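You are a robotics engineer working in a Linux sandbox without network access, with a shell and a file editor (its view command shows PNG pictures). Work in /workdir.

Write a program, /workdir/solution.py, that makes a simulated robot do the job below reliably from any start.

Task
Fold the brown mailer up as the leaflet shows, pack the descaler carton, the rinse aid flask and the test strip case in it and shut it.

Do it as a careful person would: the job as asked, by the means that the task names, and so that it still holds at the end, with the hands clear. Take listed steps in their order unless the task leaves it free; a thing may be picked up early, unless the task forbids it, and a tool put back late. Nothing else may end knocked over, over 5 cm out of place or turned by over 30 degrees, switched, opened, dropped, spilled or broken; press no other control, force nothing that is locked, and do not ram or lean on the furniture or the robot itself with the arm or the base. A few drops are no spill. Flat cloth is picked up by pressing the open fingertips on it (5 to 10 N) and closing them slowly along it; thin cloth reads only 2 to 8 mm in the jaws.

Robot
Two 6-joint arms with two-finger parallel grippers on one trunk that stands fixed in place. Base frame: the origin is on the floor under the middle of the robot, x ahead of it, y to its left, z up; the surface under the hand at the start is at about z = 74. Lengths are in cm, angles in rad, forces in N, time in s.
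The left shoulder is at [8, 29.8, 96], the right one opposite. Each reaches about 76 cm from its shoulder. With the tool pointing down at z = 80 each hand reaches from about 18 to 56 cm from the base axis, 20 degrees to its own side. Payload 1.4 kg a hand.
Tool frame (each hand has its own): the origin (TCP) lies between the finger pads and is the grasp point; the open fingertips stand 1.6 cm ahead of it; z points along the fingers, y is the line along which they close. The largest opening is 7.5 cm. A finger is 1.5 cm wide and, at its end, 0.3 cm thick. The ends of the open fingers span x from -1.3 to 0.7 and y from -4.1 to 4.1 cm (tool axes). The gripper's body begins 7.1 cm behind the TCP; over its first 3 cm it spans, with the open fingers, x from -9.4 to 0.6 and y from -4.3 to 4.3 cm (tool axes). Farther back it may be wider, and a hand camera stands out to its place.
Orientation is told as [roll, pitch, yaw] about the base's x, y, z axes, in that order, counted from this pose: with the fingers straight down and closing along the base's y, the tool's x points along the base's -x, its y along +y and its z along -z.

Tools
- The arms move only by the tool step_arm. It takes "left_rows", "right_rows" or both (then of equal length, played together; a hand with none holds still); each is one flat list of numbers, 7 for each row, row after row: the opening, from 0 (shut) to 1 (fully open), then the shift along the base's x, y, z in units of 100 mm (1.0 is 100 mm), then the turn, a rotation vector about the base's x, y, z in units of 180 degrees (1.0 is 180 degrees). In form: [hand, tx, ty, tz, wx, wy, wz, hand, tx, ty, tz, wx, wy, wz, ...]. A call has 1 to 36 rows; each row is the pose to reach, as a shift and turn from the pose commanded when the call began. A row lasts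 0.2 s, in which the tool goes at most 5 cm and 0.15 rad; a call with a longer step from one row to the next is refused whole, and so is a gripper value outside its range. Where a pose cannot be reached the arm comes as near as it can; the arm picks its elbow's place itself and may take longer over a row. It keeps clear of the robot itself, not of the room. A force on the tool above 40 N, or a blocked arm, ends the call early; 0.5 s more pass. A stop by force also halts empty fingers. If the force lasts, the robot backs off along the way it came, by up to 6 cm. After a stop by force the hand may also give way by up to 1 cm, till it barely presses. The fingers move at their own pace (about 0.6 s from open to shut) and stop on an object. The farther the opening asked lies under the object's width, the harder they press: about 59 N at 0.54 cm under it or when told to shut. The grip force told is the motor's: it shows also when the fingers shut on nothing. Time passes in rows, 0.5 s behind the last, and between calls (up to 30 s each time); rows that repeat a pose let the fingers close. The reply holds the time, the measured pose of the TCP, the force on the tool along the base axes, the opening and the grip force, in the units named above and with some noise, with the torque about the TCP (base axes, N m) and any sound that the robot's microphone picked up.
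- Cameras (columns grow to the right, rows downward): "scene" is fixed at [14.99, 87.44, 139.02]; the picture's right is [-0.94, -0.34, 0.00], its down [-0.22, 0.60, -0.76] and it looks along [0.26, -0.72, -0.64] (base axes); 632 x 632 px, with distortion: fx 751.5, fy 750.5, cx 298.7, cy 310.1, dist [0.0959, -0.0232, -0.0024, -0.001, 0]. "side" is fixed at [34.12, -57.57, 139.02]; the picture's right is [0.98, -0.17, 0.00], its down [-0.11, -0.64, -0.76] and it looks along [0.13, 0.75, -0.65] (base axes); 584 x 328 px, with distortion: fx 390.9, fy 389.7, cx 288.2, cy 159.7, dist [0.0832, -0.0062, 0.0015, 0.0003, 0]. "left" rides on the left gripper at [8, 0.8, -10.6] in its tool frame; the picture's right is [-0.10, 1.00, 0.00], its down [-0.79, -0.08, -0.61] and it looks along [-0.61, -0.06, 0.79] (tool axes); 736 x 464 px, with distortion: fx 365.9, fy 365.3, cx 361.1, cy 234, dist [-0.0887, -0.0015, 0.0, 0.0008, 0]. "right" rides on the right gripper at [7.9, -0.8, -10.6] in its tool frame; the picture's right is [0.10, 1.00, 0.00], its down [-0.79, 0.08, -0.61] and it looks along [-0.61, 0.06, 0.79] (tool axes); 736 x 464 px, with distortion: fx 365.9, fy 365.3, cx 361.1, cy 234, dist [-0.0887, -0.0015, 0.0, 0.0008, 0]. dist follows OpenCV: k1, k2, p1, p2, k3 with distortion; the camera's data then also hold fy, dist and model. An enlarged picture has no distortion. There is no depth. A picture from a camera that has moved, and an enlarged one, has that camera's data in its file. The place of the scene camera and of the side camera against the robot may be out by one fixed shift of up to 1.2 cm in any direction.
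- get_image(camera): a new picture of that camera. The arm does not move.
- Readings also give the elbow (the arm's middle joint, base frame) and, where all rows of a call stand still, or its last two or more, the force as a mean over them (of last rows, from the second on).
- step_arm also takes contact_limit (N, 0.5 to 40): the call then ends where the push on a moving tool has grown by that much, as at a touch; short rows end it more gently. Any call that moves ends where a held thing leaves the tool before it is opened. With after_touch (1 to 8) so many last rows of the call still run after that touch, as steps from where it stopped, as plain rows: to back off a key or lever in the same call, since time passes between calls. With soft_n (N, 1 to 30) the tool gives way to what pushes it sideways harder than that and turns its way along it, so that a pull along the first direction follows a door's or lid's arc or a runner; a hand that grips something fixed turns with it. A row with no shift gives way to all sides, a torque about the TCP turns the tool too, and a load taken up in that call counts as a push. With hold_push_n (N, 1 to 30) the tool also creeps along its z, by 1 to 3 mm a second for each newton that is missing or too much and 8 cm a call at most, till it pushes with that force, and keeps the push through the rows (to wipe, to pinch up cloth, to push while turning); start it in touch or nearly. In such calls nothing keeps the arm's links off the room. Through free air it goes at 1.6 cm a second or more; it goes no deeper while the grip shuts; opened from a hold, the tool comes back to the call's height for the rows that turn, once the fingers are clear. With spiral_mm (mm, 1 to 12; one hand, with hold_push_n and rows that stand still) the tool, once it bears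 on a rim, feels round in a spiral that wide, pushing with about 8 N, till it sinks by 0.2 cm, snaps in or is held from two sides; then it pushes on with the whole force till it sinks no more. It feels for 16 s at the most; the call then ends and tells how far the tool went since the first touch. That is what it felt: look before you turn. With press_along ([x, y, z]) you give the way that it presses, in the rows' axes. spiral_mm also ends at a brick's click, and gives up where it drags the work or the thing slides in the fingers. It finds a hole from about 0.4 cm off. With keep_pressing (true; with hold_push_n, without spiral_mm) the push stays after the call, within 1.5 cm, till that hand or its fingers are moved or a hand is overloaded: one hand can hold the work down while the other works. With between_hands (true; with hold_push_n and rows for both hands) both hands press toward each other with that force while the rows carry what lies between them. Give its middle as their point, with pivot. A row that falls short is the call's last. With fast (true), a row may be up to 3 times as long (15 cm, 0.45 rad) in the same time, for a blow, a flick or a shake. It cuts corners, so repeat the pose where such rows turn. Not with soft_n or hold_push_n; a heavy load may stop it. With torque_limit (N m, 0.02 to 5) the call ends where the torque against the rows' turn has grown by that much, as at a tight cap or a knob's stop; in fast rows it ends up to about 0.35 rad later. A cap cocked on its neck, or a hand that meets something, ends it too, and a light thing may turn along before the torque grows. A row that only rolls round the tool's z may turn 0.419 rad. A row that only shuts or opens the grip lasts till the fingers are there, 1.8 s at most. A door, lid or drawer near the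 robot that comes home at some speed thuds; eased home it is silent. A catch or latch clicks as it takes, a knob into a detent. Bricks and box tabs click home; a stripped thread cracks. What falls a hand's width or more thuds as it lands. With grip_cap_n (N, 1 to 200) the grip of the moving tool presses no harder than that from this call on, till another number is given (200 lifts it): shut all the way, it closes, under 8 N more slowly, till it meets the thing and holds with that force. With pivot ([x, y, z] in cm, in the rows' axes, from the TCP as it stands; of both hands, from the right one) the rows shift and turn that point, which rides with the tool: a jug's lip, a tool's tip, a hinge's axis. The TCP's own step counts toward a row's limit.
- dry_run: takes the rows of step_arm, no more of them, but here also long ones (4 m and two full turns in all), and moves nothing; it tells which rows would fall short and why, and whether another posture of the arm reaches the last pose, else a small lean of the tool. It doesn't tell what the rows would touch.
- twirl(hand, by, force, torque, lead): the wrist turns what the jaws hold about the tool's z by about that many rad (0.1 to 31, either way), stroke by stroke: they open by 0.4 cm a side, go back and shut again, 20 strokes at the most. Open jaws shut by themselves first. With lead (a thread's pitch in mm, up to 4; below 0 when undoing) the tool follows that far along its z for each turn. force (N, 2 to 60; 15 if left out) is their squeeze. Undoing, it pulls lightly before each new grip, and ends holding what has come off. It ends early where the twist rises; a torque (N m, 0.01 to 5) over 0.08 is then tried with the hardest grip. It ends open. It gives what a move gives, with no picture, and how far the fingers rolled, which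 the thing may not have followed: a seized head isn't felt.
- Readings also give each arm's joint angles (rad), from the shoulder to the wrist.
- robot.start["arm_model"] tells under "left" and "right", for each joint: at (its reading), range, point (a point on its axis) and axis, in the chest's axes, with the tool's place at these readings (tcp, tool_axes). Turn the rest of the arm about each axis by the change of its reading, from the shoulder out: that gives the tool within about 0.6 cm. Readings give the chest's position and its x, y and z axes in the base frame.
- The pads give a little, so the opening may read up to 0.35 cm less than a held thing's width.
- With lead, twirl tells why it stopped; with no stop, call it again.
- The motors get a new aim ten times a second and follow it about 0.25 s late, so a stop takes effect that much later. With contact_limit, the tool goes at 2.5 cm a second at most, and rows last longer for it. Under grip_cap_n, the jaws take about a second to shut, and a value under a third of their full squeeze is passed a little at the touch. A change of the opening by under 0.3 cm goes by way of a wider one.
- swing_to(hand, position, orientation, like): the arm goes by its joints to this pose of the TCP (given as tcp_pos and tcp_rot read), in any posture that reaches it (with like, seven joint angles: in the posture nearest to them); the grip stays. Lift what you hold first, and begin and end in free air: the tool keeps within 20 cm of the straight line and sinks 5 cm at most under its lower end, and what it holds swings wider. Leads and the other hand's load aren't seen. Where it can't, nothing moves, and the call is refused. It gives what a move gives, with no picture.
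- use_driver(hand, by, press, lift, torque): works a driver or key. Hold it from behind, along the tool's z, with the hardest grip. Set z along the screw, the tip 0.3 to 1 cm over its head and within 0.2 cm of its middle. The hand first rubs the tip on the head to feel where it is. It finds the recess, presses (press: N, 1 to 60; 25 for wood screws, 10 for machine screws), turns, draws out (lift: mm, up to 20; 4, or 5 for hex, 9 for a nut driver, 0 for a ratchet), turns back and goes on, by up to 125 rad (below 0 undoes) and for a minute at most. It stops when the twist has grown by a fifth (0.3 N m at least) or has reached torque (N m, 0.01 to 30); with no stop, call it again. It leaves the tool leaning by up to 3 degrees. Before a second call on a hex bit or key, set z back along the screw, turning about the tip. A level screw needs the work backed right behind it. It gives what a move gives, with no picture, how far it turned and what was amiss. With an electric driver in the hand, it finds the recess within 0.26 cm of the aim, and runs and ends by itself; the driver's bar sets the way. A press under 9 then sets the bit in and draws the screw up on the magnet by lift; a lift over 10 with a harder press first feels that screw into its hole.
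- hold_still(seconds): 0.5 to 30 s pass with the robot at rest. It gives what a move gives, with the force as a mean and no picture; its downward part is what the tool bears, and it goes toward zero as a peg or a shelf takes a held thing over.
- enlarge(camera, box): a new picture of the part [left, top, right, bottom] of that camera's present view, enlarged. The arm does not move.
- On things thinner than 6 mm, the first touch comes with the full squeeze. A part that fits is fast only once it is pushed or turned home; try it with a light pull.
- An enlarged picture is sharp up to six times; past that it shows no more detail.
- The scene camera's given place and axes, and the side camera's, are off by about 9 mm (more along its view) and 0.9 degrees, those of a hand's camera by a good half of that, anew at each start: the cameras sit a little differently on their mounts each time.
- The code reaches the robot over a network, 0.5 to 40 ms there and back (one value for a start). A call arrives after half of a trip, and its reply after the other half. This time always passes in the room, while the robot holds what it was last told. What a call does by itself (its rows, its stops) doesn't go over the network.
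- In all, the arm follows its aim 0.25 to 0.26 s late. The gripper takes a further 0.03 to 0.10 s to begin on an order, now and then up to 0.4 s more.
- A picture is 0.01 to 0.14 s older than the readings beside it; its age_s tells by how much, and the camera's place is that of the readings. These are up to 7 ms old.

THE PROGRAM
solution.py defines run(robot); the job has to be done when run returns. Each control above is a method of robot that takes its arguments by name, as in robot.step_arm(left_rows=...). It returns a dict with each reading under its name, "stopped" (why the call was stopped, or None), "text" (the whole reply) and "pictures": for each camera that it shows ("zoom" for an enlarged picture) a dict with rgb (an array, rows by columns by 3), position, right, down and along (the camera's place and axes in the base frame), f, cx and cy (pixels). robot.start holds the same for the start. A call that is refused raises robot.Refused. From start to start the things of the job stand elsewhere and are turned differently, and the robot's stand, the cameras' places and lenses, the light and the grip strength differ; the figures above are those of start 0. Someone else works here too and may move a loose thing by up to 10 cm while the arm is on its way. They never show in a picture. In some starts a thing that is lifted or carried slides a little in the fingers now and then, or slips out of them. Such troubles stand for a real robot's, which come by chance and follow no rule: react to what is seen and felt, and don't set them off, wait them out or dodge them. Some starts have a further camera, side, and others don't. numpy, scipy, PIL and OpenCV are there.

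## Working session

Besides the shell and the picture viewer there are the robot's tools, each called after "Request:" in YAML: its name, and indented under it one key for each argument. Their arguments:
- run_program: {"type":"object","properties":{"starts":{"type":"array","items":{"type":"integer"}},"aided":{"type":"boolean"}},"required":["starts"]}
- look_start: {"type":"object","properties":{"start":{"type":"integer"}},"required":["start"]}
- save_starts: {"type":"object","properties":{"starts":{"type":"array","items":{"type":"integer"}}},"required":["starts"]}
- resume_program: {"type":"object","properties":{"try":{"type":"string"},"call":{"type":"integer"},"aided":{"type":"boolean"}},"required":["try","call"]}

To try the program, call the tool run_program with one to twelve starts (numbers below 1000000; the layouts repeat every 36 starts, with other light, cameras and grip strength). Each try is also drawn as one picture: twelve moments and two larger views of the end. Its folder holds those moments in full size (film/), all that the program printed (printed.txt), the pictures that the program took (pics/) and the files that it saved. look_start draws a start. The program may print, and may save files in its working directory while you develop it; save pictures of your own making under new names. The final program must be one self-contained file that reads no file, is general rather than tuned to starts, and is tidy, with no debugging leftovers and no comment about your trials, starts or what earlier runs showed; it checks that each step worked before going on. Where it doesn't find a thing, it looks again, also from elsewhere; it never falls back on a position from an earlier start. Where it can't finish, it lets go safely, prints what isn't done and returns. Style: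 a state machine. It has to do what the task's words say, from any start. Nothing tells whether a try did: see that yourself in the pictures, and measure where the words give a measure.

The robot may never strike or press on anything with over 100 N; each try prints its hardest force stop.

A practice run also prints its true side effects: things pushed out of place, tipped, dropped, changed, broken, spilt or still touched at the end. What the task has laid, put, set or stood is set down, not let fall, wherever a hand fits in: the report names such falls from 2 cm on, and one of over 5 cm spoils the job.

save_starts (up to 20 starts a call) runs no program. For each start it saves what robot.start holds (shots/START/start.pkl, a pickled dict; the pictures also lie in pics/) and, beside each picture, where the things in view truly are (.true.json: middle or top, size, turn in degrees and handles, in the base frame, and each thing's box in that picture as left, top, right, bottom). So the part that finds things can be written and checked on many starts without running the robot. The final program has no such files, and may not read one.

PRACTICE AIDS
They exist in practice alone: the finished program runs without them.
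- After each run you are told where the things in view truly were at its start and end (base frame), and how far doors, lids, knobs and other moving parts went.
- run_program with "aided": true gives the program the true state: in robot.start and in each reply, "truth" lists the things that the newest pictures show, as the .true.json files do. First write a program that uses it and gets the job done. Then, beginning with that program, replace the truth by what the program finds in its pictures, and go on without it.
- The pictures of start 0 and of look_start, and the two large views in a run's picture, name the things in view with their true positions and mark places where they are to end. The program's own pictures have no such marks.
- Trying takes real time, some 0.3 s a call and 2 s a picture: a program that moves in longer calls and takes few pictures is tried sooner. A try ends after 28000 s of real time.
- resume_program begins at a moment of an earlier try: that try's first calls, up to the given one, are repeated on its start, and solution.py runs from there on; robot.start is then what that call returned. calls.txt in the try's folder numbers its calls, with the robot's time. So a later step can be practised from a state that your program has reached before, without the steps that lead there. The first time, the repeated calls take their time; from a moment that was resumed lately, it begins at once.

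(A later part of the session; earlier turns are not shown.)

```bash
cd /workdir; cat dev/base.py; cat dev/p1.py; cat dev/e4.py
```

```text
import numpy as np, cv2, pickle, time
from scipy.spatial.transform import Rotation as Ro
np.set_printoptions(precision=2,suppress=True,linewidth=170)
D=np.pi/180
A=lambda *v: np.array(v,float)
def rot(v): return Ro.from_rotvec(np.asarray(v,float)).as_matrix()
def rvec(R): return Ro.from_matrix(R).as_rotvec()
def Rx(a): return rot([a*D,0,0])
def Ry(a): return rot([0,a*D,0])
def Rz(a): return rot([0,0,a*D])
def unit(v): v=np.asarray(v,float); return v/np.linalg.norm(v)
DOWN=np.diag([-1.,1,-1])
def from_rpy(r): return Ro.from_euler('xyz',r).as_matrix()@DOWN
def to_rpy(R): return Ro.from_matrix(R@DOWN).as_euler('xyz')
def aim(z,tail):
    z=unit(z); x=-np.asarray(tail,float); x=unit(x-z*(x@z)); return np.c_[x,np.cross(z,x),z]
HANDS=('left','right')
SIDE={'left':1,'right':-1}
LO=A(-2.58,-1.53,0.04,-1.535,0.04,-2.058); HI=A(3.01,2.05,3.05,1.535,3.10,2.058)
FORE=np.hypot(24.5,6.0); FORE_A=np.arctan2(6.0,24.5)
def ik(h,p,R):
    """six joint angles (mirror-free signs as read) or None"""
    sg=SIDE[h]; W=p-4.4*R[:,0]-16.63*R[:,2]-A(6,30*sg,96)
    a=np.arctan2(W[1],W[0]); u=A(np.cos(a),np.sin(a),0); n=A(-u[1],u[0],0)
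    z=R[:,2]; b=np.arcsin(np.clip(z@n,-1,1)); ph=np.arctan2(-(z@u),-z[2])
    r=np.hypot(W[0],W[1])-2+7.4*np.sin(ph); e=W[2]+7.4*np.cos(ph); d=np.hypot(r,e)
    c=(d*d+26.4**2-FORE**2)/(2*d*26.4)
    if abs(c)>1: return None
    q2=np.arctan2(r,e)-np.arccos(c)
    q3=np.arctan2(r-26.4*np.sin(q2),e-26.4*np.cos(q2))+FORE_A-q2
    R5=rot(A(0,0,a))@rot(A(0,ph,0))@rot(A(b,0,0))@DOWN; M=R5.T@R
    g=np.arctan2(M[1,0],M[0,0])
    return A(-sg*a,q2,q3,ph+np.pi-q2-q3,np.pi/2+sg*b,-sg*g)
def fk(h,q):
    sg=SIDE[h]; a=-sg*q[0]; ph=q[1]+q[2]+q[3]-np.pi; Y=rot(A(0,0,a))
    f=q[1]+q[2]-FORE_A
    W=A(2+26.4*np.sin(q[1])+FORE*np.sin(f)-7.4*np.sin(ph),0,26.4*np.cos(q[1])+FORE*np.cos(f)-7.4*np.cos(ph))
    R=Y@rot(A(0,ph,0))@rot(A(sg*(q[4]-np.pi/2),0,0))@DOWN@rot(A(0,0,-sg*q[5]))
    return A(6,30*sg,96)+Y@W+4.4*R[:,0]+16.63*R[:,2],R
def margin(h,p,R):
    q=ik(h,p,R)
    return -9 if q is None else min((q-LO).min(),(HI-q).min(),q[2]-FORE_A-0.2)
KP=A(80,80,80,10,10,10)
class Rig:
    def __init__(s,robot):
        s.robot=robot; s.r=robot.start; s.log=[]; s.quiet=False
        if 'left_tcp_pos' not in s.r: s.r=robot.hold_still(seconds=0.5)
        s.cmd={h:s.pose(h) for h in HANDS}; s.des=dict(s.cmd); s.grip={h:min(1,s.r[h+'_gripper_width']/7.5) for h in HANDS}
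        s.band={h:np.array([[-.25,-1.3,-1.0,-.9,-.6,-.6],[.25,1.3,.8,.9,.6,.6]])*D for h in HANDS}
        s.dirn={h:np.zeros(6) for h in HANDS}; s.push={h:np.zeros(6) for h in HANDS}
    def pose(s,h): return A(*s.r[h+'_tcp_pos']),from_rpy(s.r[h+'_tcp_rot'])
    def force(s,h): return A(*s.r[h+'_force'])
    def q(s,h): return np.delete(A(*s.r[h+'_joint angles']),2)
    def comp(s,h,q,w=None):
        w=s.push[h] if w is None else w
        if w.any(): q=q+(jac(h,q).T@A(*(w[:3]/100),*w[3:]))/KP
        lo,hi=s.band[h]; return fk(h,np.clip(q+(lo+hi)/2+(hi-lo)/2*s.dirn[h],LO,HI))
    def send(s,seq,kw={}):
        hs=list(seq); N=len(seq[hs[0]])
        for a in range(0,N,36):
            args={}
            for h in hs:
                p0,R0=s.cmd[h]
                args[h+'_rows']=[float(x) for p,R,g in seq[h][a:a+36] for x in (min(1,max(0,g)),*((p-p0)/10),*(rvec(R@R0.T)/np.pi))]
            s.r=s.robot.step_arm(**args,**kw)
            for h in hs:
                p,R,g=seq[h][a:a+36][-1]; s.cmd[h]=(p,R); s.grip[h]=g
            s.log.append((s.r['t'],{h:(s.cmd[h],s.des[h],s.q(h),A(*s.force(h),*s.r[h+'_torque'])) for h in HANDS}))
            extra=[l for l in s.r['text'].split('\n') if not l.startswith(('t:','left_','right_','chest','left joints','right joints','stops so far'))]
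            if extra: print('  !!',s.r['t'],' | '.join(extra))
            if s.r['stopped'] or 'out of reach' in s.r['text']:
                for h in hs: s.cmd[h]=s.des[h]=s.pose(h); s.dirn[h][:]=0; s.push[h]=np.zeros(6)
                return False
        return True
    def play(s,step=2.5,turn=0.1,hold=0,kw={},free=False,**paths):
        """paths: hand -> list of (p,R,grip), same length; played together"""
        hs=list(paths); seq={h:[] for h in hs}; last={h:(*s.des[h],s.grip[h],s.push[h]) for h in hs}
        for k in range(len(paths[hs[0]])):
            n=1; tg={}
            for h in hs:
                p,R,g,w=(*paths[h][k],np.zeros(6))[:4]; p0,R0,g0,w0=last[h]
                tg[h]=(p0 if p is None else np.asarray(p,float),R0 if R is None else R,g0 if g is None else g,w0 if w is None else w)
                n=max(n,int(np.ceil(np.linalg.norm(tg[h][3][:3]-w0[:3])/4-1e-6)))
                n=max(n,int(np.ceil(np.linalg.norm(tg[h][0]-p0)/step-1e-6)),int(np.ceil(np.linalg.norm(rvec(tg[h][1]@R0.T))/turn-1e-6)))
            for h in hs:
                p,R,g,f=tg[h]; p0,R0,g0,f0=last[h]; w=rvec(R@R0.T)
                for i in range(1,n+1): seq[h].append((p0+(p-p0)*i/n,rot(w*i/n)@R0,g0+(g-g0)*i/n,f0+(f-f0)*i/n))
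                last[h]=tg[h]
        for h in hs:
            for p,R,g,f in seq[h]:
                if margin(h,p,R)<0: raise RuntimeError('out of reach %s %s %s'%(h,p,ik(h,p,R)))
        out={}; q_before={h:s.q(h) for h in hs}
        for h in hs:
            q0=ik(h,*s.des[h]); out[h]=[]
            for p,R,g,f in seq[h]:
                q=ik(h,p,R); s.dirn[h]=np.clip(s.dirn[h]+np.clip((q-q0)/(0.15*D),-1,1),-1,1); q0=q
                out[h].append((*s.comp(h,q,f),g))
            out[h]+=[out[h][-1]]*hold
            s.des[h]=seq[h][-1][:2]; s.push[h]=seq[h][-1][3]
        ok=s.send(out,kw)
        if ok and free:
            for h in hs: s.learn(h,q_before[h])
        return ok
    def learn(s,h,q0):
        q=s.q(h); e=ik(h,*s.cmd[h])-q
        for j in range(6):
            d=s.dirn[h][j]
            if abs(d)>0.99 and ((q[j]-q0[j])*d>0.1*D or (e[j]-s.band[h][int(d>0),j])*d>0) and abs(e[j])<2.5*D:
                s.band[h][int(d>0),j]+=0.6*(e[j]-s.band[h][int(d>0),j])
    def dry(s,**paths):
        args={}
        for h in paths:
            p0,R0=s.cmd[h]; args[h+'_rows']=[float(x) for p,R,g in paths[h] for x in (g,*((p-p0)/10),*(rvec(R@R0.T)/np.pi))]
        return s.robot.dry_run(**args)['text']
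    def go(s,h,p=None,R=None,g=None,**k): return s.play(**{h:[(p,R,g,None)]},**k)
    def err(s,h):
        pm,Rm=s.pose(h); p,R=s.des[h]; return p-pm,rvec(R@Rm.T)
    def settle(s,*hs,tol=0.15,n=4):
        for i in range(n):
            todo=[h for h in hs if np.linalg.norm(s.err(h)[0])>tol]
            if not todo: break
            q0={h:s.q(h) for h in todo}; seq={}
            for h in todo:
                q=ik(h,*s.des[h]); e=q-q0[h]
                s.dirn[h]=np.where(abs(e)>A(.06,.08,.08,.15,.15,.4)*D,np.sign(e),s.dirn[h]*0.5)
                seq[h]=[(*s.comp(h,q),s.grip[h])]*2
            s.send(seq)
            for h in todo: s.learn(h,q0[h])
    def show(s,h,tag=''):
        p,R=s.pose(h); e,w=s.err(h); print(tag,'t%.1f'%s.r['t'],h[0],'p',p,'err',e,'w',np.round(w/D,1),'F',s.force(h),'g',s.r[h+'_gripper_width'])
    def pic(s,c):
        r=s.robot.get_image(camera=c); s.truth=r.get('truth'); return r['pictures'][c]
    def zoom(s,c,P,rad):
        k=s.robot.start['pictures'].get(c) or s.pic(c)
        q=np.asarray(P)-k['position']; z=q@k['along']
        u=k['cx']+k['f']*q@k['right']/z; v=k['cy']+k['f']*q@k['down']/z; d=k['f']*rad/z
        H,W=k['rgb'].shape[:2]
        r=s.robot.enlarge(camera=c,box=[int(max(u-d,0)),int(max(v-d,0)),int(min(u+d,W)),int(min(v+d,H))]); s.truth=r.get('truth')
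        return r['pictures']['zoom']
def things(r):
    t=r['truth'] if isinstance(r,dict) and 'truth' in r else r
    if isinstance(t,dict): t=t['things']
    return {x['name'].replace('brown mailer ','').replace('brown ',''):x for x in t}
def angles(r):
    T=things(r); m=T.get('mailer')
    ab=lambda n:''.join(w[0] for w in n.split()).upper()
    return (('%s y%s t%s '%(m['centre'],m['yaw'],m['tilt'])) if m else '')+' '.join('%s=%.0f'%(ab(n),T[n]['now']) for n in sorted(T) if 'now' in T[n])

class Frame:
    def __init__(s,c,yaw): s.c=A(c[0],c[1],74.0); s.R=Rz(yaw); s.yaw=yaw
    def P(s,*v): return s.c+s.R@A(*v)
    def V(s,*v): return s.R@A(*v)
    def tool(s,tip,z,tail,g=0,off=(0,0,1.6),f=(0,0,0)):
        R=aim(s.V(*z),s.V(*tail)); F=s.V(*f); return s.P(*tip)-R@A(*off),R,g,A(*F,*np.cross(R@A(*off)/100,F))
def truth_frame(r):
    m=things(r)['mailer']; return Frame(m['centre'],m['yaw'])
sn=lambda a:np.sin(a*D); cs=lambda a:np.cos(a*D)
def project(k,P):
    q=np.asarray(P,float)-k['position']; z=q@k['along']; z=np.where(z>0.5,z,np.nan)
    x=q@k['right']/z; y=q@k['down']/z
    if 'dist' in k:
        k1,k2,p1,p2,k3=k['dist']; r2=x*x+y*y; r2=np.where(r2<2.2,r2,np.nan); s=1+r2*(k1+r2*(k2+r2*k3))
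        x,y=x*s+2*p1*x*y+p2*(r2+2*x*x),y*s+p1*(r2+2*y*y)+2*p2*x*y
    return np.stack([k['cx']+k['f']*x,k['cy']+k.get('fy',k['f'])*y],-1)
def rays(k,uv):
    uv=np.asarray(uv,float); x=(uv[...,0]-k['cx'])/k['f']; y=(uv[...,1]-k['cy'])/k.get('fy',k['f'])
    if 'dist' in k:
        k1,k2,p1,p2,k3=k['dist']; a,b=x,y
        for _ in range(8):
            r2=x*x+y*y; s=1+r2*(k1+r2*(k2+r2*k3))
            x,y=(a-2*p1*x*y-p2*(r2+2*x*x))/s,(b-p1*(r2+2*y*y)-2*p2*x*y)/s
    return x[...,None]*k['right']+y[...,None]*k['down']+k['along']
def on_plane(k,uv,z):
    d=rays(k,uv); return k['position']+d*((z-k['position'][2])/d[...,2])[...,None]
def sample(k,P):
    uv=np.nan_to_num(project(k,P),nan=-99).astype(np.float32)
    return cv2.remap(k['rgb'],uv[...,0],uv[...,1],cv2.INTER_LINEAR)
def jac(h,q,off=(0,0,0)):
    """6x6: tip velocity (cm) and turn (rad) per joint rad"""
    p0,R0=fk(h,q); J=np.zeros((6,6))
    for j in range(6):
        d=np.zeros(6); d[j]=1e-5; p,R=fk(h,q+d)
        J[:3,j]=(p+R@A(*off)-p0-R0@A(*off))/1e-5; J[3:,j]=rvec(R@R0.T)/1e-5
    return J
HAND={1:'right',-1:'left'}
BACK,FRONT,RIGHT,LEFT=(0,1,0),(0,-1,0),(1,0,0),(-1,0,0)
def lean(tail,x=0,y=0):
    """tool leaning x degrees toward +x, after y degrees toward +y"""
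    return Ry(x)@Rx(-y)@aim((0,0,-1),tail)
class Job:
    def __init__(s,robot):
        s.G=Rig(robot); s.robot=robot; s.F=truth_frame(robot.start)
    def look(s): s.F=truth_frame(s.G.r) if 'mailer' in things(s.G.r) else s.F
    def at(s,tip,R,g=0,f=(0,0,0),jaw=None):
        """jaw: box direction of the finger whose tip is placed"""
        off=A(0,0 if jaw is None else np.sign(R[:,1]@A(*jaw))*(3.75*g),1.6)
        W=s.F.R@R; F=s.F.V(*f); return s.F.P(*tip)-W@off,W,g,A(*F,*np.cross(W@off/100,F))
    def mark(s,tag):
        print(tag,'t%.0f'%s.G.r['t'],' '.join(w for w in angles(s.G.r).split() if not w.endswith(('=0','=-0'))),'F',s.G.force('left'),s.G.force('right'))
        if type(s.robot).__name__=='Sim': s.robot.snap(tag); s.robot.report()
    def move(s,h,path,**k): return s.G.play(**{h:path},**k)
    def wait(s,t): s.G.r=s.robot.hold_still(seconds=t)
    def press(s,h,x,y,R,z=0.3,f=20,over=10):
        u=-R[:,2]; P=A(x,y,z)
        s.move(h,[s.at(P+over*u,R)]); s.move(h,[s.at(P+1.0*u,R)],step=2,hold=1,free=True)
        s.move(h,[s.at(P,R,f=(0,0,-3)),s.at(P,R,f=(0,0,-f))],step=0.5); s.held=(h,P,R)
    def let_go(s,back=14):
        h,P,R=s.held; s.move(h,[s.at(P,R),s.at(P-R[:,2]*1.5,R)],step=0.8); s.move(h,[s.at(P-R[:,2]*back,R)])
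    def pry(s,h,hinge,out,length,tail,top=60):
        """lift a flat panel by its free edge"""
        hinge=A(*hinge,0); o=A(*out); Z=A(0,0,1); R=lean(tail); P=hinge+o*(length+1.3)
        s.move(h,[s.at(P+8*Z,R)]); s.move(h,[s.at(P+Z,R)],step=1.8,hold=1,free=True)
        s.move(h,[s.at(P,R,f=-Z)],step=0.5,hold=1); g=0.4
        s.move(h,[s.at(P,R,g,f=-Z)],hold=2)
        arc=[s.at(hinge+length*(o*cs(a)+Z*sn(a))+0.3*o,R,g,jaw=-o,f=-7*(o*cs(a)+Z*sn(a))+(2 if a else 0)*(Z*cs(a)-o*sn(a))) for a in range(0,top+1,10)]
        s.move(h,arc,step=0.45); s.mark('pried')
        s.move(h,[s.at(hinge+(length+1)*(o*cs(a)+Z*sn(a))+0.3*o,R,g,jaw=-o) for a in (top-10,top-25)]+[s.at(hinge+o*(length+3)+Z*4,R,0)],step=1.2)
    def walls(s):
        # the front wall, by the right hand
        s.press('left',0,3.2,lean(RIGHT,y=50)); s.pry('right',(4,-5.39),FRONT,6.91,RIGHT,top=40)
        def push(sg,a,r,f=0,x=0):
            n=A(0,-sg*sn(a),cs(a)); return s.at(A(x,sg*(5.39+r*cs(a)),0.15+r*sn(a))-0.45*n,lean(RIGHT,y=sg*np.interp(a,(60,120),(58,45))),f=f*n)
        s.move('right',[s.at((0,-14.5,2.5),lean(RIGHT,y=-58)),s.at((0,-13.5,0.7),lean(RIGHT,y=-58)),s.at((0,-11.5,0.7),lean(RIGHT,y=-58))]); s.mark('under')
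        s.move('right',[push(-1,a,np.interp(a,(15,100),(5.2,4.2)),a/25) for a in range(15,121,15)],step=1); s.mark('front 120')
        s.move('right',[push(-1,135,4.2,6),push(-1,150,4.2,8),push(-1,160,4.2,9)],step=0.8); s.mark('front 160')
        s.let_go(); s.mark('let go')
        P=A(0,-5.39+4.2,1.0); R=lean(RIGHT,y=-45); s.move('right',[s.at(P,R,f=(0,0,-22))],step=0.6); s.mark('front down')
        s.look()
        # the back wall, by the left hand
        s.pry('left',(0,22.76),BACK,6.24,RIGHT,top=50); R=lean(RIGHT,y=58)
        s.move('left',[s.at((0,31,2.5),R),s.at((0,30,0.9),R)]); s.mark('under')
        s.move('left',[s.at((0,27,0.9),R),s.at((0,25,2.5),R),s.at((0,21,4),R)],step=1.2); s.mark('lifted')
        s.move('left',[s.at((0,11,3.5),R)],step=1.5); s.mark('in')
        s.move('left',[push(1,a,5.3,a/22) for a in range(45,151,15)],step=1); s.wait(12); s.mark('back 150')
        s.move('left',[push(1,a,5.3,max(0,(a-90)/12)) for a in range(135,59,-15)],step=1); s.move('left',[s.at((0,18,10),lean(RIGHT,y=45))]); s.mark('back up')
        s.move('right',[push(-1,a,4.2,max(0,(a-100)/10)) for a in range(165,74,-15)],step=0.8); s.move('right',[s.at((0,-14,12),lean(RIGHT,y=-30))]); s.mark('front up')
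def run(robot):
    s=Job(robot)
    def push(sg,a,r,f=0,x=0):
        n=A(0,-sg*sn(a),cs(a)); return s.at(A(x,sg*(5.39+r*cs(a)),0.15+r*sn(a))-0.45*n,lean(RIGHT,y=sg*np.interp(a,(60,120),(58,45))),f=f*n)
    def shot():
        for c in ('scene','side'): s.G.zoom(c,s.F.P(0,3,6),24)
    if s.F.yaw<-16:
        s.press('left',0,3.2,lean(RIGHT,y=50)); s.pry('right',(4,-5.39),FRONT,6.91,RIGHT,top=40)
        s.move('right',[s.at((0,-14.5,2.5),lean(RIGHT,y=-58)),s.at((0,-13.5,0.7),lean(RIGHT,y=-58)),s.at((0,-11.5,0.7),lean(RIGHT,y=-58))]); s.mark('under')
        s.move('right',[push(-1,a,np.interp(a,(15,100),(5.2,4.2)),a/25) for a in range(15,121,15)],step=1); s.mark('front 120')
        for a,f in ((135,6),(150,8),(160,9),(165,14)): s.move('right',[push(-1,a,4.2,f)],step=0.8); s.mark('front %d'%a)
        shot(); s.wait(10)
        s.move('right',[push(-1,a,4.2,max(0,(a-100)/10)) for a in range(165,59,-15)],step=0.8); s.move('right',[s.at((0,-14,12),lean(RIGHT,y=-30))]); s.mark('front up')
    else:
        s.press('right',0,-3.2,lean(RIGHT,y=-48))
        s.pry('left',(0,22.76),BACK,6.24,RIGHT,top=50); R=lean(RIGHT,y=58); shot()
        s.move('left',[s.at((0,31,2.5),R),s.at((0,30,0.8),R)]); s.mark('under')
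        def chain(w,l,t,d):
            P=A(0,5.39,0.15); a=0
            for L,b in ((6.91,w),(10.46,l),(6.2,t)):
                a+=b; P=P+min(L,d)*A(0,cs(a),sn(a)); d-=L
                if d<=0: break
            return P-0.45*A(0,-sn(a),cs(a))
        s.move('left',[s.at((0,27,0.8),R)]+[s.at(chain(w,0.72*w,20+0.25*w,21.6),R) for w in (3,10,17,24,31)],step=1.5); s.mark('lifted')
        s.move('left',[s.at(chain(*c),R) for c in ((35,22,25,17.4),(42,17,25,11),(50,10,25,6))],step=2); s.mark('in'); shot()
        s.move('left',[push(1,a,5.3,a/22) for a in range(60,121,15)],step=1); s.mark('120')
        for a in (135,150,157): s.move('left',[push(1,a,5.3,a/22)],step=1); s.mark('%d'%a)
        shot(); s.wait(12); s.mark('held')
        s.move('left',[push(1,a,5.3,max(0,(a-90)/12)) for a in range(150,59,-15)],step=1); s.move('left',[s.at((0,18,10),lean(RIGHT,y=45))]); s.mark('back up')
    s.let_go(); shot(); s.mark('end')
```

```bash
cd /workdir; cat sim/model.py; cat sim/robot.py; cat sim/go.py; cat sim/run
```

```text
"""own offline model of the cell (design aid only)"""
import numpy as np, mujoco
from scipy.spatial import ConvexHull
from scipy.spatial.transform import Rotation as Ro
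D=np.pi/180
T=0.15
def mir(p): return [(-x,y) for x,y in p]
def flip(p): return [(x,-y) for x,y in p]
def sym(p): return p+mir(p)[::-1]
EAR=[(9.49,5.68),(13.95,5.68),(14.35,6.08),(14.35,10.55),(11.85,11.98),(9.49,12.15)]
WING=[(8.72,12.57),(9.9,12.7),(11.0,13.1),(12.9,14.6),(14.7,16.85),(14.7,19.55),(13.2,20.5),(8.72,22.1)]
# name: parent, pivot(x,y), axis(x,y), outline, crease length
PAN={'base':(None,(0,0),None,sym([(9.82,-5.39),(9.82,5.39)]),0),
 'front wall':('base',(0,-5.39),(-1,0),sym([(9.49,-12.3),(9.49,-5.39)]),19),
 'back wall':('base',(0,5.39),(1,0),sym([(9.49,5.39),(9.49,12.3)]),19),
 'lid':('back wall',(0,12.3),(1,0),sym([(8.72,12.3),(8.72,22.76)]),17.4),
 'tuck flap':('lid',(0,22.76),(1,0),sym([(8.35,22.76),(8.35,26.6),(7.6,28.3),(5.9,29.0)]),16.7)}
for nm,s in (('right',1),('left',-1)):
    f=(lambda p:p) if s>0 else mir
    PAN[nm+' front ear']=('front wall',(s*9.49,0),(0,-s),f(flip(EAR)),6.4)
    PAN[nm+' back ear']=('back wall',(s*9.49,0),(0,-s),f(EAR),6.4)
    PAN[nm+' lid wing']=('lid',(s*8.72,0),(0,-s),f(WING),9.5)
    PAN[nm+' outer wall']=('base',(s*9.82,0),(0,-s),f([(9.82,-5.5),(16.73,-5.5),(16.73,5.5),(9.82,5.5)]),10.8)
    PAN[nm+' wall top']=(nm+' outer wall',(s*16.73,0),(0,-s),f([(16.73,-5.13),(17.41,-5.13),(17.41,5.13),(16.73,5.13)]),10.3)
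    PAN[nm+' inner wall']=(nm+' wall top',(s*17.41,0),(0,-s),f([(17.41,-5.13),(24.12,-4.82),(24.12,4.82),(17.41,5.13)]),10.3)
ITEMS={'descaler carton':((8.5,5,1.8),0.05,'.9 .4 .1 1'),'rinse aid flask':((9.1,4.6,2),0.06,'.1 .25 .8 1'),'test strip case':((7.6,4.4,1.6),0.03,'.05 .55 .5 1')}
V=lambda a:' '.join('%.6g'%x for x in np.ravel(a))
C=lambda *a:V(np.array(a,float)/100)
TIP=[(0.6,0,1.6),(-0.6,0,1.6),(0.6,0.3,1.6),(-0.6,0.3,1.6),(-1.75,0,0.3),(-1.75,0.35,0.3),(0.6,0,-1.15),(0.6,0.88,-1.15),(-1,0.88,-1.15),(-3.05,0,-1.15),(-3.05,0.45,-1.15)]
MID=[(0.6,0,-1.15),(0.6,0.88,-1.15),(-1,0.88,-1.15),(-3.05,0,-1.15),(-3.05,0.45,-1.15),(-4.9,0,-3.2),(-4.9,0.7,-3.2),(0.6,2.85,-5.3),(-2,2.85,-5.3),(0.6,0,-6.8),(0.6,2.6,-6.8),(-5,0,-6.8),(-5,2,-6.8)]
TAIL=[(-4.9,0,-3.2),(-4.9,0.7,-3.2),(-6.35,0,-4.2),(-9.5,0,-5.25),(-9.5,0.8,-5.25),(-9.5,0,-6.8),(-9.5,1,-6.8),(-4.9,0,-6.8),(-4.9,2,-6.8)]
def xml(c,yaw,items,edge=22,mu_f=1.0,mu_c=0.45):
    asset=[]; 
    def panel(n):
        par,pv,ax,out,L=PAN[n]; p0=PAN[par][1] if par else (0,0); k=n.replace(' ','_')
        asset.append('<mesh name="%s" vertex="%s"/>'%(k,C(*[(x-pv[0],y-pv[1],z) for x,y in out for z in (-T,T)])))
        s='<body name="%s" '%k
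        if par: s+='pos="%s"><joint name="%s" axis="%d %d 0" range="%d %d" damping="%g" armature="1e-5" stiffness="%g" solreflimit="0.004 1" solimplimit="0.99 0.999 0.001"/>'%(C(pv[0]-p0[0],pv[1]-p0[1],0),k,*ax,-100,100 if ('top' in n or 'inner' in n) else 172,L*6e-4,L*0.0167)
        else: s+='pos="%s" euler="0 0 %g"><freejoint name="base"/>'%(C(c[0],c[1],74.15),yaw)
        s+='<geom name="%s" type="mesh" mesh="%s" density="170" friction="%g" rgba=".76 .6 .4 1"/>'%(k,k,mu_c)
        return s+''.join(panel(m) for m in PAN if PAN[m][0]==n)+'</body>'
    blank=panel('base'); arms=''; act=''; eq=''
    for i,(nm,P) in enumerate((('tip',TIP),('mid',MID),('tail',TAIL))):
        for s in (1,-1): asset.append('<mesh name="%s%d" vertex="%s"/>'%(nm,s,C(*[(x,s*y,z) for x,y,z in P])))
    for h,sg,ct,ca in (('left',1,2,5),('right',-1,4,3)):
        g='contype="%d" conaffinity="%d" rgba="%s" friction="%g"'%(ct,ca,'.25 .25 .3 1' if sg>0 else '.32 .25 .25 1',mu_f)
        J=lambda i,ax,fr,kd:'<joint name="%s%d" axis="%s" frictionloss="%g" damping="%g" armature="0.03" solreffriction="0.004 1" solimpfriction="0.999 0.9999 0.001"/>'%(h,i,V(ax),fr,kd)
        I=lambda m:'<inertial pos="0 0 0" mass="%g" diaginertia="%s"/>'%(m,V([m*2e-3]*3))
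        fing=''.join('<body name="%s_f%d" gravcomp="1"><joint name="%s_f%d" type="slide" axis="0 %d 0" range="0 0.0375" damping="60" armature="0.5"/>%s%s</body>'%(h,s,h,s,s,I(0.05),''.join('<geom name="%s_%s%d" type="mesh" mesh="%s%d" condim="4" %s/>'%(h,n,s,n,s,g) for n in ('tip','mid','tail'))) for s in (1,-1))
        arms+=f'''<body pos="{C(6,30*sg,96)}" gravcomp="1">{J(0,(0,0,-sg),.35,5)}{I(.5)}
<body pos="{C(2,0,0)}" gravcomp="1">{J(1,(0,1,0),1.8,5)}{I(1)}<geom name="{h}_upper" type="capsule" fromto="{C(0,0,0,0,0,26.4)}" size=".035" {g}/>
<body pos="{C(0,0,26.4)}" gravcomp="1">{J(2,(0,1,0),1.26,5)}{I(1)}<geom name="{h}_fore" type="capsule" fromto="{C(-6,0,5,-6,0,24.5)}" size=".032" {g}/>
<body pos="{C(-6,0,24.5)}" gravcomp="1">{J(3,(0,1,0),.16,1.5)}{I(.5)}<geom name="{h}_j4" type="cylinder" fromto="{C(0,-3.5,0,0,3.5,0)}" size=".031" {g}/>
<body pos="{C(0,0,7.4)}" euler="0 180 0" gravcomp="1"><geom name="{h}_j5" type="cylinder" fromto="{C(2,0,0,7.5,0,0)}" size=".029" {g}/>{I(.3)}
<body euler="{-sg*90} 0 0" gravcomp="1">{J(4,(sg,0,0),.1,1.5)}{I(.3)}
<body euler="0 180 0" gravcomp="1">{J(5,(0,0,-sg),.1,1.5)}{I(.4)}<geom name="{h}_cyl" type="cylinder" fromto="{C(0,0,-3,0,0,8)}" size=".0295" {g}/>
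<body name="{h}_tcp" pos="{C(4.4,0,16.63)}" gravcomp="1">{I(.1)}<geom name="{h}_plate" type="box" pos="{C(-4.4,0,-7.85)}" size="{C(5,4.3,.75)}" {g}/>
<geom name="{h}_cam" type="box" pos="{C(8.7,.8*sg,-11.5)}" euler="0 -37.6 0" size="{C(2.1,2.1,1.2)}" {g}/><geom name="{h}_stalk" type="capsule" fromto="{C(-2,0,-13,7.5,.8*sg,-13)}" size=".009" {g}/>{fing}</body></body></body></body></body></body></body></body>'''
        for i,k in enumerate((80,80,80,10,10,10)): act+='<position name="%s%d" joint="%s%d" kp="%g" forcerange="-28 28"/>'%(h,i,h,i,k)
        act+='<position name="%s_g" joint="%s_f1" kp="44000" forcerange="-118 118"/>'%(h,h)
        eq+='<joint joint1="%s_f1" joint2="%s_f-1" solref="0.004 1" solimp="0.99 0.999 0.001"/>'%(h,h)
    its=''.join('<body name="%s" pos="%s" euler="0 0 %g"><freejoint/><geom name="%s" type="box" size="%s" mass="%g" friction="0.5" rgba="%s"/></body>'%(n.replace(' ','_'),C(x,y,74+ITEMS[n][0][2]/2),a,n.replace(' ','_'),C(*np.array(ITEMS[n][0])/2),ITEMS[n][1],ITEMS[n][2]) for n,(x,y,a) in items.items())
    ex=''.join('<exclude body1="%s_outer_wall" body2="%s_inner_wall"/>'%(s,s) for s in ('left','right'))
    ex+=''.join('<exclude body1="%s_%s" body2="%s"/>'%(s,a,b) for s in ('left','right') for a,b in (('inner_wall','base'),))
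    for s in ('left','right'):
        k=1 if s=='right' else -1
        eq+='<connect name="%s_latch" site1="%s_a" site2="%s_b" active="false" solref="0.01 1"/>'%(s,s,s)
        blank=blank.replace('<geom name="%s_inner_wall"'%s,'<site name="%s_a" pos="%s"/><geom name="%s_inner_wall"'%(s,C(k*6.8,0,0),s)).replace('<geom name="base"','<site name="%s_b" pos="%s"/><geom name="base"'%(s,C(k*9.14,0,0.11)))
    return f'''<mujoco><compiler angle="degree"/><option timestep="0.002" integrator="implicitfast" cone="elliptic" impratio="5"><flag multiccd="enable"/></option>
<default><geom solref="0.004 1" solimp="0.98 0.995 0.001" conaffinity="7"/></default><asset>{''.join(asset)}</asset>
<worldbody><geom name="table" type="box" pos="{C(edge+40,0,72)}" size="{C(40,70,2)}" friction="{mu_c}" rgba=".45 .46 .48 1"/>{arms}{blank}{its}</worldbody>
<contact>{ex}</contact><equality>{eq}</equality><actuator>{act}</actuator></mujoco>'''
import sys,os; sys.path.insert(0,os.path.dirname(__file__))
import numpy as np, mujoco, cv2, pickle, copy
from model import *
import importlib.util
K={}; exec(open('/workdir/dev/base.py').read(),K)
ik,fk,jac,rot,rvec,to_rpy,LO,HI=[K[n] for n in 'ik fk jac rot rvec to_rpy LO HI'.split()]
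HANDS=('left','right'); KP=np.array([80,80,80,10,10,10.])
class Refused(Exception): pass
class Sim:
    Refused=Refused
    def __init__(s,c=(40,0),yaw=-90,items={},edge=22,seed=None,err=0,stiff=1,**kw):
        s.m=mujoco.MjModel.from_xml_string(xml(c,yaw,items,edge,**kw)); s.d=mujoco.MjData(s.m); m=s.m; s.items=list(items)
        s.names=[n for n in PAN if n!='base']; s.jid=np.array([m.joint(n.replace(' ','_')).id for n in s.names]); s.ja=m.jnt_qposadr[s.jid]
        m.jnt_stiffness[s.jid]*=stiff
        s.rest=np.zeros(len(s.jid)); s.ref=s.rest.copy()
        s.qa={h:np.array([m.joint(h+str(i)).qposadr[0] for i in range(6)]) for h in HANDS}; s.ca={h:m.actuator(h+'0').id for h in HANDS}
        rng=np.random.default_rng(seed); s.off={h:err*rng.normal(size=6)*np.array([.25,.25,.25,.4,.4,2])*D for h in HANDS}
        s.cmd={}; s.g={h:1. for h in HANDS}; s.gnow={h:1. for h in HANDS}; s.qt={}
        for h,p in (('left',(29,27,100)),('right',(29,-27,100))):
            s.cmd[h]=(np.array(p,float),K['DOWN']); q=ik(h,*s.cmd[h]); s.d.qpos[s.qa[h]]=q+s.off[h]; s.qt[h]=q; s.d.ctrl[s.ca[h]:s.ca[h]+7]=[*(q+s.off[h]),0.0375]
            for k in (1,-1): s.d.joint('%s_f%d'%(h,k)).qpos=0.0375
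        s.frames=[]; s.hits={}; s.sounds=[]; s.calls=0; s.maxf=0; s.every=0; s.tnext=0
        mujoco.mj_forward(m,s.d); s.start=s.reply(None); s.start['pictures']={}
    def set_angles(s,a):
        for n,v in a.items():
            i=s.names.index(n); s.d.qpos[s.ja[i]]=s.rest[i]=s.ref[i]=v*D
        s.m.qpos_spring[s.ja]=s.rest; mujoco.mj_forward(s.m,s.d); s.start=s.reply(None); s.start['pictures']={}
    def crease(s,dt):
        q=s.d.qpos[s.ja]; r=s.rest; up=q>r
        a=np.minimum(0.49*q,q-6*D); b=np.minimum(0.595*q,q-6*D)
        rn=np.where(up,np.maximum(r,np.minimum(a,q)),r); rn=np.where(up&(rn<b),rn+(b-rn)*dt/5.5,rn)
        s.ref=np.where(rn>r,rn,s.ref)
        lo=s.ref-0.53*np.maximum(s.ref-q-np.where(s.ref>10*D,2.5,9)*D,0)
        s.rest=np.where(~up,np.minimum(rn,lo),rn); s.m.qpos_spring[s.ja]=s.rest
        for k in HANDS:
            e=s.m.equality(k+'_latch').id
            if not s.d.eq_active[e] and np.linalg.norm(s.d.site(k+'_a').xpos-s.d.site(k+'_b').xpos)<0.002: s.d.eq_active[e]=1; s.sounds.append('click')
    def q(s,h): return s.d.qpos[s.qa[h]]-s.off[h]
    def wrench(s,h):
        tau=s.d.actuator_force[s.ca[h]:s.ca[h]+6]-s.m.dof_damping[s.qa[h]]*s.d.qvel[s.qa[h]]; J=jac(h,s.q(h)); J[:3]/=100
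        return -np.linalg.lstsq(J.T,tau,rcond=1e-3)[0]
    def advance(s,T,q1=None):
        n=int(round(T/0.01)); q0=dict(s.qt)
        for i in range(n):
            for h in HANDS:
                if q1 and h in q1: s.qt[h]=q0[h]+(q1[h]-q0[h])*(i+1)/n
                c=s.d.ctrl[s.ca[h]:s.ca[h]+6]; c+=(s.qt[h]+s.off[h]-c)*0.08
                s.gnow[h]+=np.clip(s.g[h]-s.gnow[h],-1/60,1/60); s.d.ctrl[s.ca[h]+6]=0.0375*s.gnow[h]-(0.003 if s.gnow[h]<0.01 else 0)
            mujoco.mj_step(s.m,s.d,5); s.crease(0.01)
        s.note()
        if s.every and s.d.time>=s.tnext: s.tnext=s.d.time+s.every; s.snap()
    def note(s):
        f=np.zeros(6)
        for i,c in enumerate(s.d.contact):
            a,b=s.m.geom(c.geom1).name,s.m.geom(c.geom2).name
            ra,rb=[x.split('_')[-1].rstrip('-1') in ('mid','tail','plate','cam','stalk','cyl','j4','j5','fore','upper','tip') for x in (a,b)]
            if not(ra or rb): continue
            if rb and not ra: a,b=b,a
            mujoco.mj_contactForce(s.m,s.d,i,f)
            if f[0]>0.1 and (ra and rb or 'tip' not in a):
                e=s.hits.setdefault((a,b),[s.d.time,s.d.time,0]); e[1]=s.d.time; e[2]=max(e[2],f[0])
    def report(s):
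        if s.hits: print('   hits:','; '.join('%s/%s t%.0f-%.0f %.1fN'%(*k,*v) for k,v in s.hits.items()))
        s.hits={}
    def truth(s):
        b=s.d.body('base'); R=b.xmat.reshape(3,3)
        out=[dict(name='brown mailer',centre=[round(float(x),1) for x in b.xpos*100],yaw=round(float(np.arctan2(R[1,0],R[0,0])/D)),tilt=round(float(np.arccos(min(1,R[2,2]))/D)))]
        out+=[dict(name='brown mailer '+n,now=round(float(s.d.qpos[a]/D),1)) for n,a in zip(s.names,s.ja)]
        for n in s.items:
            b=s.d.body(n.replace(' ','_')); R=b.xmat.reshape(3,3); out.append(dict(name=n,centre=[round(float(x),1) for x in b.xpos*100],yaw=round(float(np.arctan2(R[1,0],R[0,0])/D)),tilt=round(float(np.arccos(min(1,R[2,2]))/D))))
        return out
    def reply(s,stopped,text=''):
        r=dict(t=round(s.d.time,1),stopped=stopped,text=text+''.join('\nsound: '+x for x in s.sounds),truth=s.truth(),pictures={}); s.sounds=[]; r['text']='t:'+r['text']
        for h in HANDS:
            q=s.q(h); p,R=fk(h,q); w=s.wrench(h)
            r.update({h+'_tcp_pos':list(p.round(2)),h+'_tcp_rot':list(to_rpy(R).round(3)),h+'_force':list(w[:3].round(1)),h+'_torque':list(w[3:].round(2)),h+'_joint angles':list(np.insert(q,2,0).round(3)),
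              h+'_gripper_width':round(float(200*s.d.joint(h+'_f1').qpos[0]),2),h+'_gripper_force':round(max(0,float(-s.d.actuator_force[s.ca[h]+6]/2)),1)})
        return r
    def step_arm(s,left_rows=None,right_rows=None,grip_cap_n=None,**kw):
        rows={h:np.reshape(r,(-1,7)) for h,r in (('left',left_rows),('right',right_rows)) if r is not None}; c0=dict(s.cmd); s.calls+=1; stopped=None; text=''
        for h,r in rows.items():
            if len(r)>36: raise Refused('rows')
            d=np.diff(np.vstack([np.zeros(7),r]),axis=0)
            if np.linalg.norm(d[:,1:4],axis=1).max()>0.5: raise Refused('step too long')
            Rs=[np.eye(3)]+[rot(x[4:]*np.pi) for x in r]
            if max(np.linalg.norm(rvec(b@a.T)) for a,b in zip(Rs,Rs[1:]))>0.151: raise Refused('turn too long')
            if grip_cap_n: s.m.actuator_forcerange[s.ca[h]+6]=(-2*min(59,grip_cap_n),118)
        for i in range(len(next(iter(rows.values())))):
            q1={}
            for h,r in rows.items():
                s.cmd[h]=(c0[h][0]+10*r[i,1:4],rot(r[i,4:]*np.pi)@c0[h][1]); s.g[h]=r[i,0]; q=ik(h,*s.cmd[h])
                if q is None or (q<LO-1e-3).any() or (q>HI+1e-3).any(): text='\nrow out of reach'
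                else: q1[h]=q
            s.advance(0.2,q1)
            f=max(np.linalg.norm(s.wrench(h)[:3]) for h in rows); s.maxf=max(s.maxf,f)
            if f>40: stopped='force'; text='\nforce stop'
            if text:
                for h in rows: s.qt[h]=s.q(h); s.cmd[h]=fk(h,s.qt[h])
                break
        s.advance(0.5)
        return s.reply(stopped,text)
    def hold_still(s,seconds):
        for i in range(int(np.ceil(seconds/0.5))): s.advance(0.5)
        return s.reply(None)
    def get_image(s,camera): return dict(truth=s.truth(),pictures={camera:None})
    def snap(s,tag=''): s.frames.append((s.d.geom_xpos.copy(),s.d.geom_xmat.copy(),'%s t%.1f'%(tag,s.d.time),s.d.body('base').xpos.copy(),s.d.body('base').xmat.copy()))
    def save(s): return pickle.dumps({k:v for k,v in s.__dict__.items() if k not in('frames','faces')})
    def load(s,b): s.__dict__.update(pickle.loads(b)); s.frames=[]
    def hulls(s):
        m=s.m; s.faces=[]
        for i in range(m.ngeom):
            t=m.geom_type[i]; z=m.geom_size[i]
            if t==7: a=m.mesh_vertadr[m.geom_dataid[i]]; v=m.mesh_vert[a:a+m.mesh_vertnum[m.geom_dataid[i]]].astype(float)
            elif t==6: v=np.array([[a,b,c] for a in(-1,1) for b in(-1,1) for c in(-1,1)])*z
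            else: v=np.array([[z[0]*np.cos(a),z[0]*np.sin(a),c*z[1]] for a in np.arange(10)*np.pi/5 for c in(-1,1)])
            H=ConvexHull(v); F=[]
            for e in np.unique(H.equations.round(4),axis=0):
                p=v[abs(v@e[:3]+e[3])<1.5e-4]
                if len(p)<3: continue
                c=p.mean(0); u=p[0]-c; w=np.cross(e[:3],u); F.append((p[np.argsort(np.arctan2((p-c)@w,(p-c)@u))],e[:3]))
            s.faces.append(F)
    def draw(s,fr,az,el,span=44,W=400,H=300,at=(0,0,8),yaw=None):
        """orthographic; az=0 looks from the box's front"""
        if not hasattr(s,'faces'): s.hulls()
        X,M,tag,bp,bm=fr; y=np.arctan2(bm[3],bm[0]) if yaw is None else yaw*D; B=rot([0,0,y]); c=np.array([bp[0],bp[1],.74])+B@np.array(at)/100
        R=rot([0,0,y+az*D])@rot([-el*D,0,0]); E=np.c_[R[:,0],-R[:,2],R[:,1]]; k=W/span*100
        im=np.full((H,W,3),235,np.uint8); Z=np.full((H,W),9.,np.float32); U,Vv=np.meshgrid(np.arange(W,dtype=np.float32),np.arange(H,dtype=np.float32))
        for i,F in enumerate(s.faces):
            G=M[i].reshape(3,3)
            if s.m.geom(i).name.endswith(('upper','fore')): continue
            for p,n in F:
                n=E.T@G@n
                if n[2]>-0.02: continue
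                q=(p@G.T+X[i]-c)@E; uv=q[:,:2]*k+(W/2,H/2); a=np.maximum(np.floor(uv.min(0)).astype(int),0); b=np.minimum(np.ceil(uv.max(0)).astype(int)+1,(W,H))
                if (b<=a).any(): continue
                mk=np.zeros((b[1]-a[1],b[0]-a[0]),np.uint8); P=((uv-a)*16).round().astype(np.int32); cv2.fillConvexPoly(mk,P,1,8,4); cv2.polylines(mk,[P],True,2,1,8,4)
                sl=np.s_[a[1]:b[1],a[0]:b[0]]; z=np.clip(q[0,2]-(n[0]*(U[sl]-uv[0,0])+n[1]*(Vv[sl]-uv[0,1]))/k/n[2],q[:,2].min(),q[:,2].max())
                ok=(mk>0)&(z<Z[sl]+2e-4); Z[sl][ok]=z[ok]; col=s.m.geom_rgba[i,2::-1]*255*(0.75+0.45*(n@[-.35,-.6,-.7]))
                im[sl][ok]=np.clip(col,0,255); im[sl][ok&(mk==2)]=np.clip(col*0.55,0,255)
        cv2.putText(im,tag,(3,13),0,0.45,(0,0,200),1); return im
    def film(s,out,views=((25,30),),cols=4,n=None,**kw):
        fr=s.frames
        if n and len(fr)>n: fr=[fr[int(round(i))] for i in np.linspace(0,len(fr)-1,n)]
        ims=[s.draw(f,*v,**kw) for f in fr for v in views]; ims+=[ims[0]*0]*(-len(ims)%cols)
        cv2.imwrite(out,np.vstack([np.hstack(ims[i:i+cols]) for i in range(0,len(ims),cols)]))
import sys; sys.path.insert(0,'/workdir/sim')
from robot import *
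def load(*files):
    N={}
    for f in ('base',)+files: exec(compile(open('/workdir/dev/%s.py'%f).read(),f,'exec'),N)
    return N
def attempt(f,*a):
    try: f(*a)
    except RuntimeError as e:
        import traceback; print('FAIL',e,[x.lineno for x in traceback.extract_tb(e.__traceback__)])
#!/bin/bash
cd /workdir; PYTHONPATH=/workdir/sim:/workdir/dev:$PYTHONPATH OMP_NUM_THREADS=1 OPENBLAS_NUM_THREADS=1 exec python3 "$@"
```

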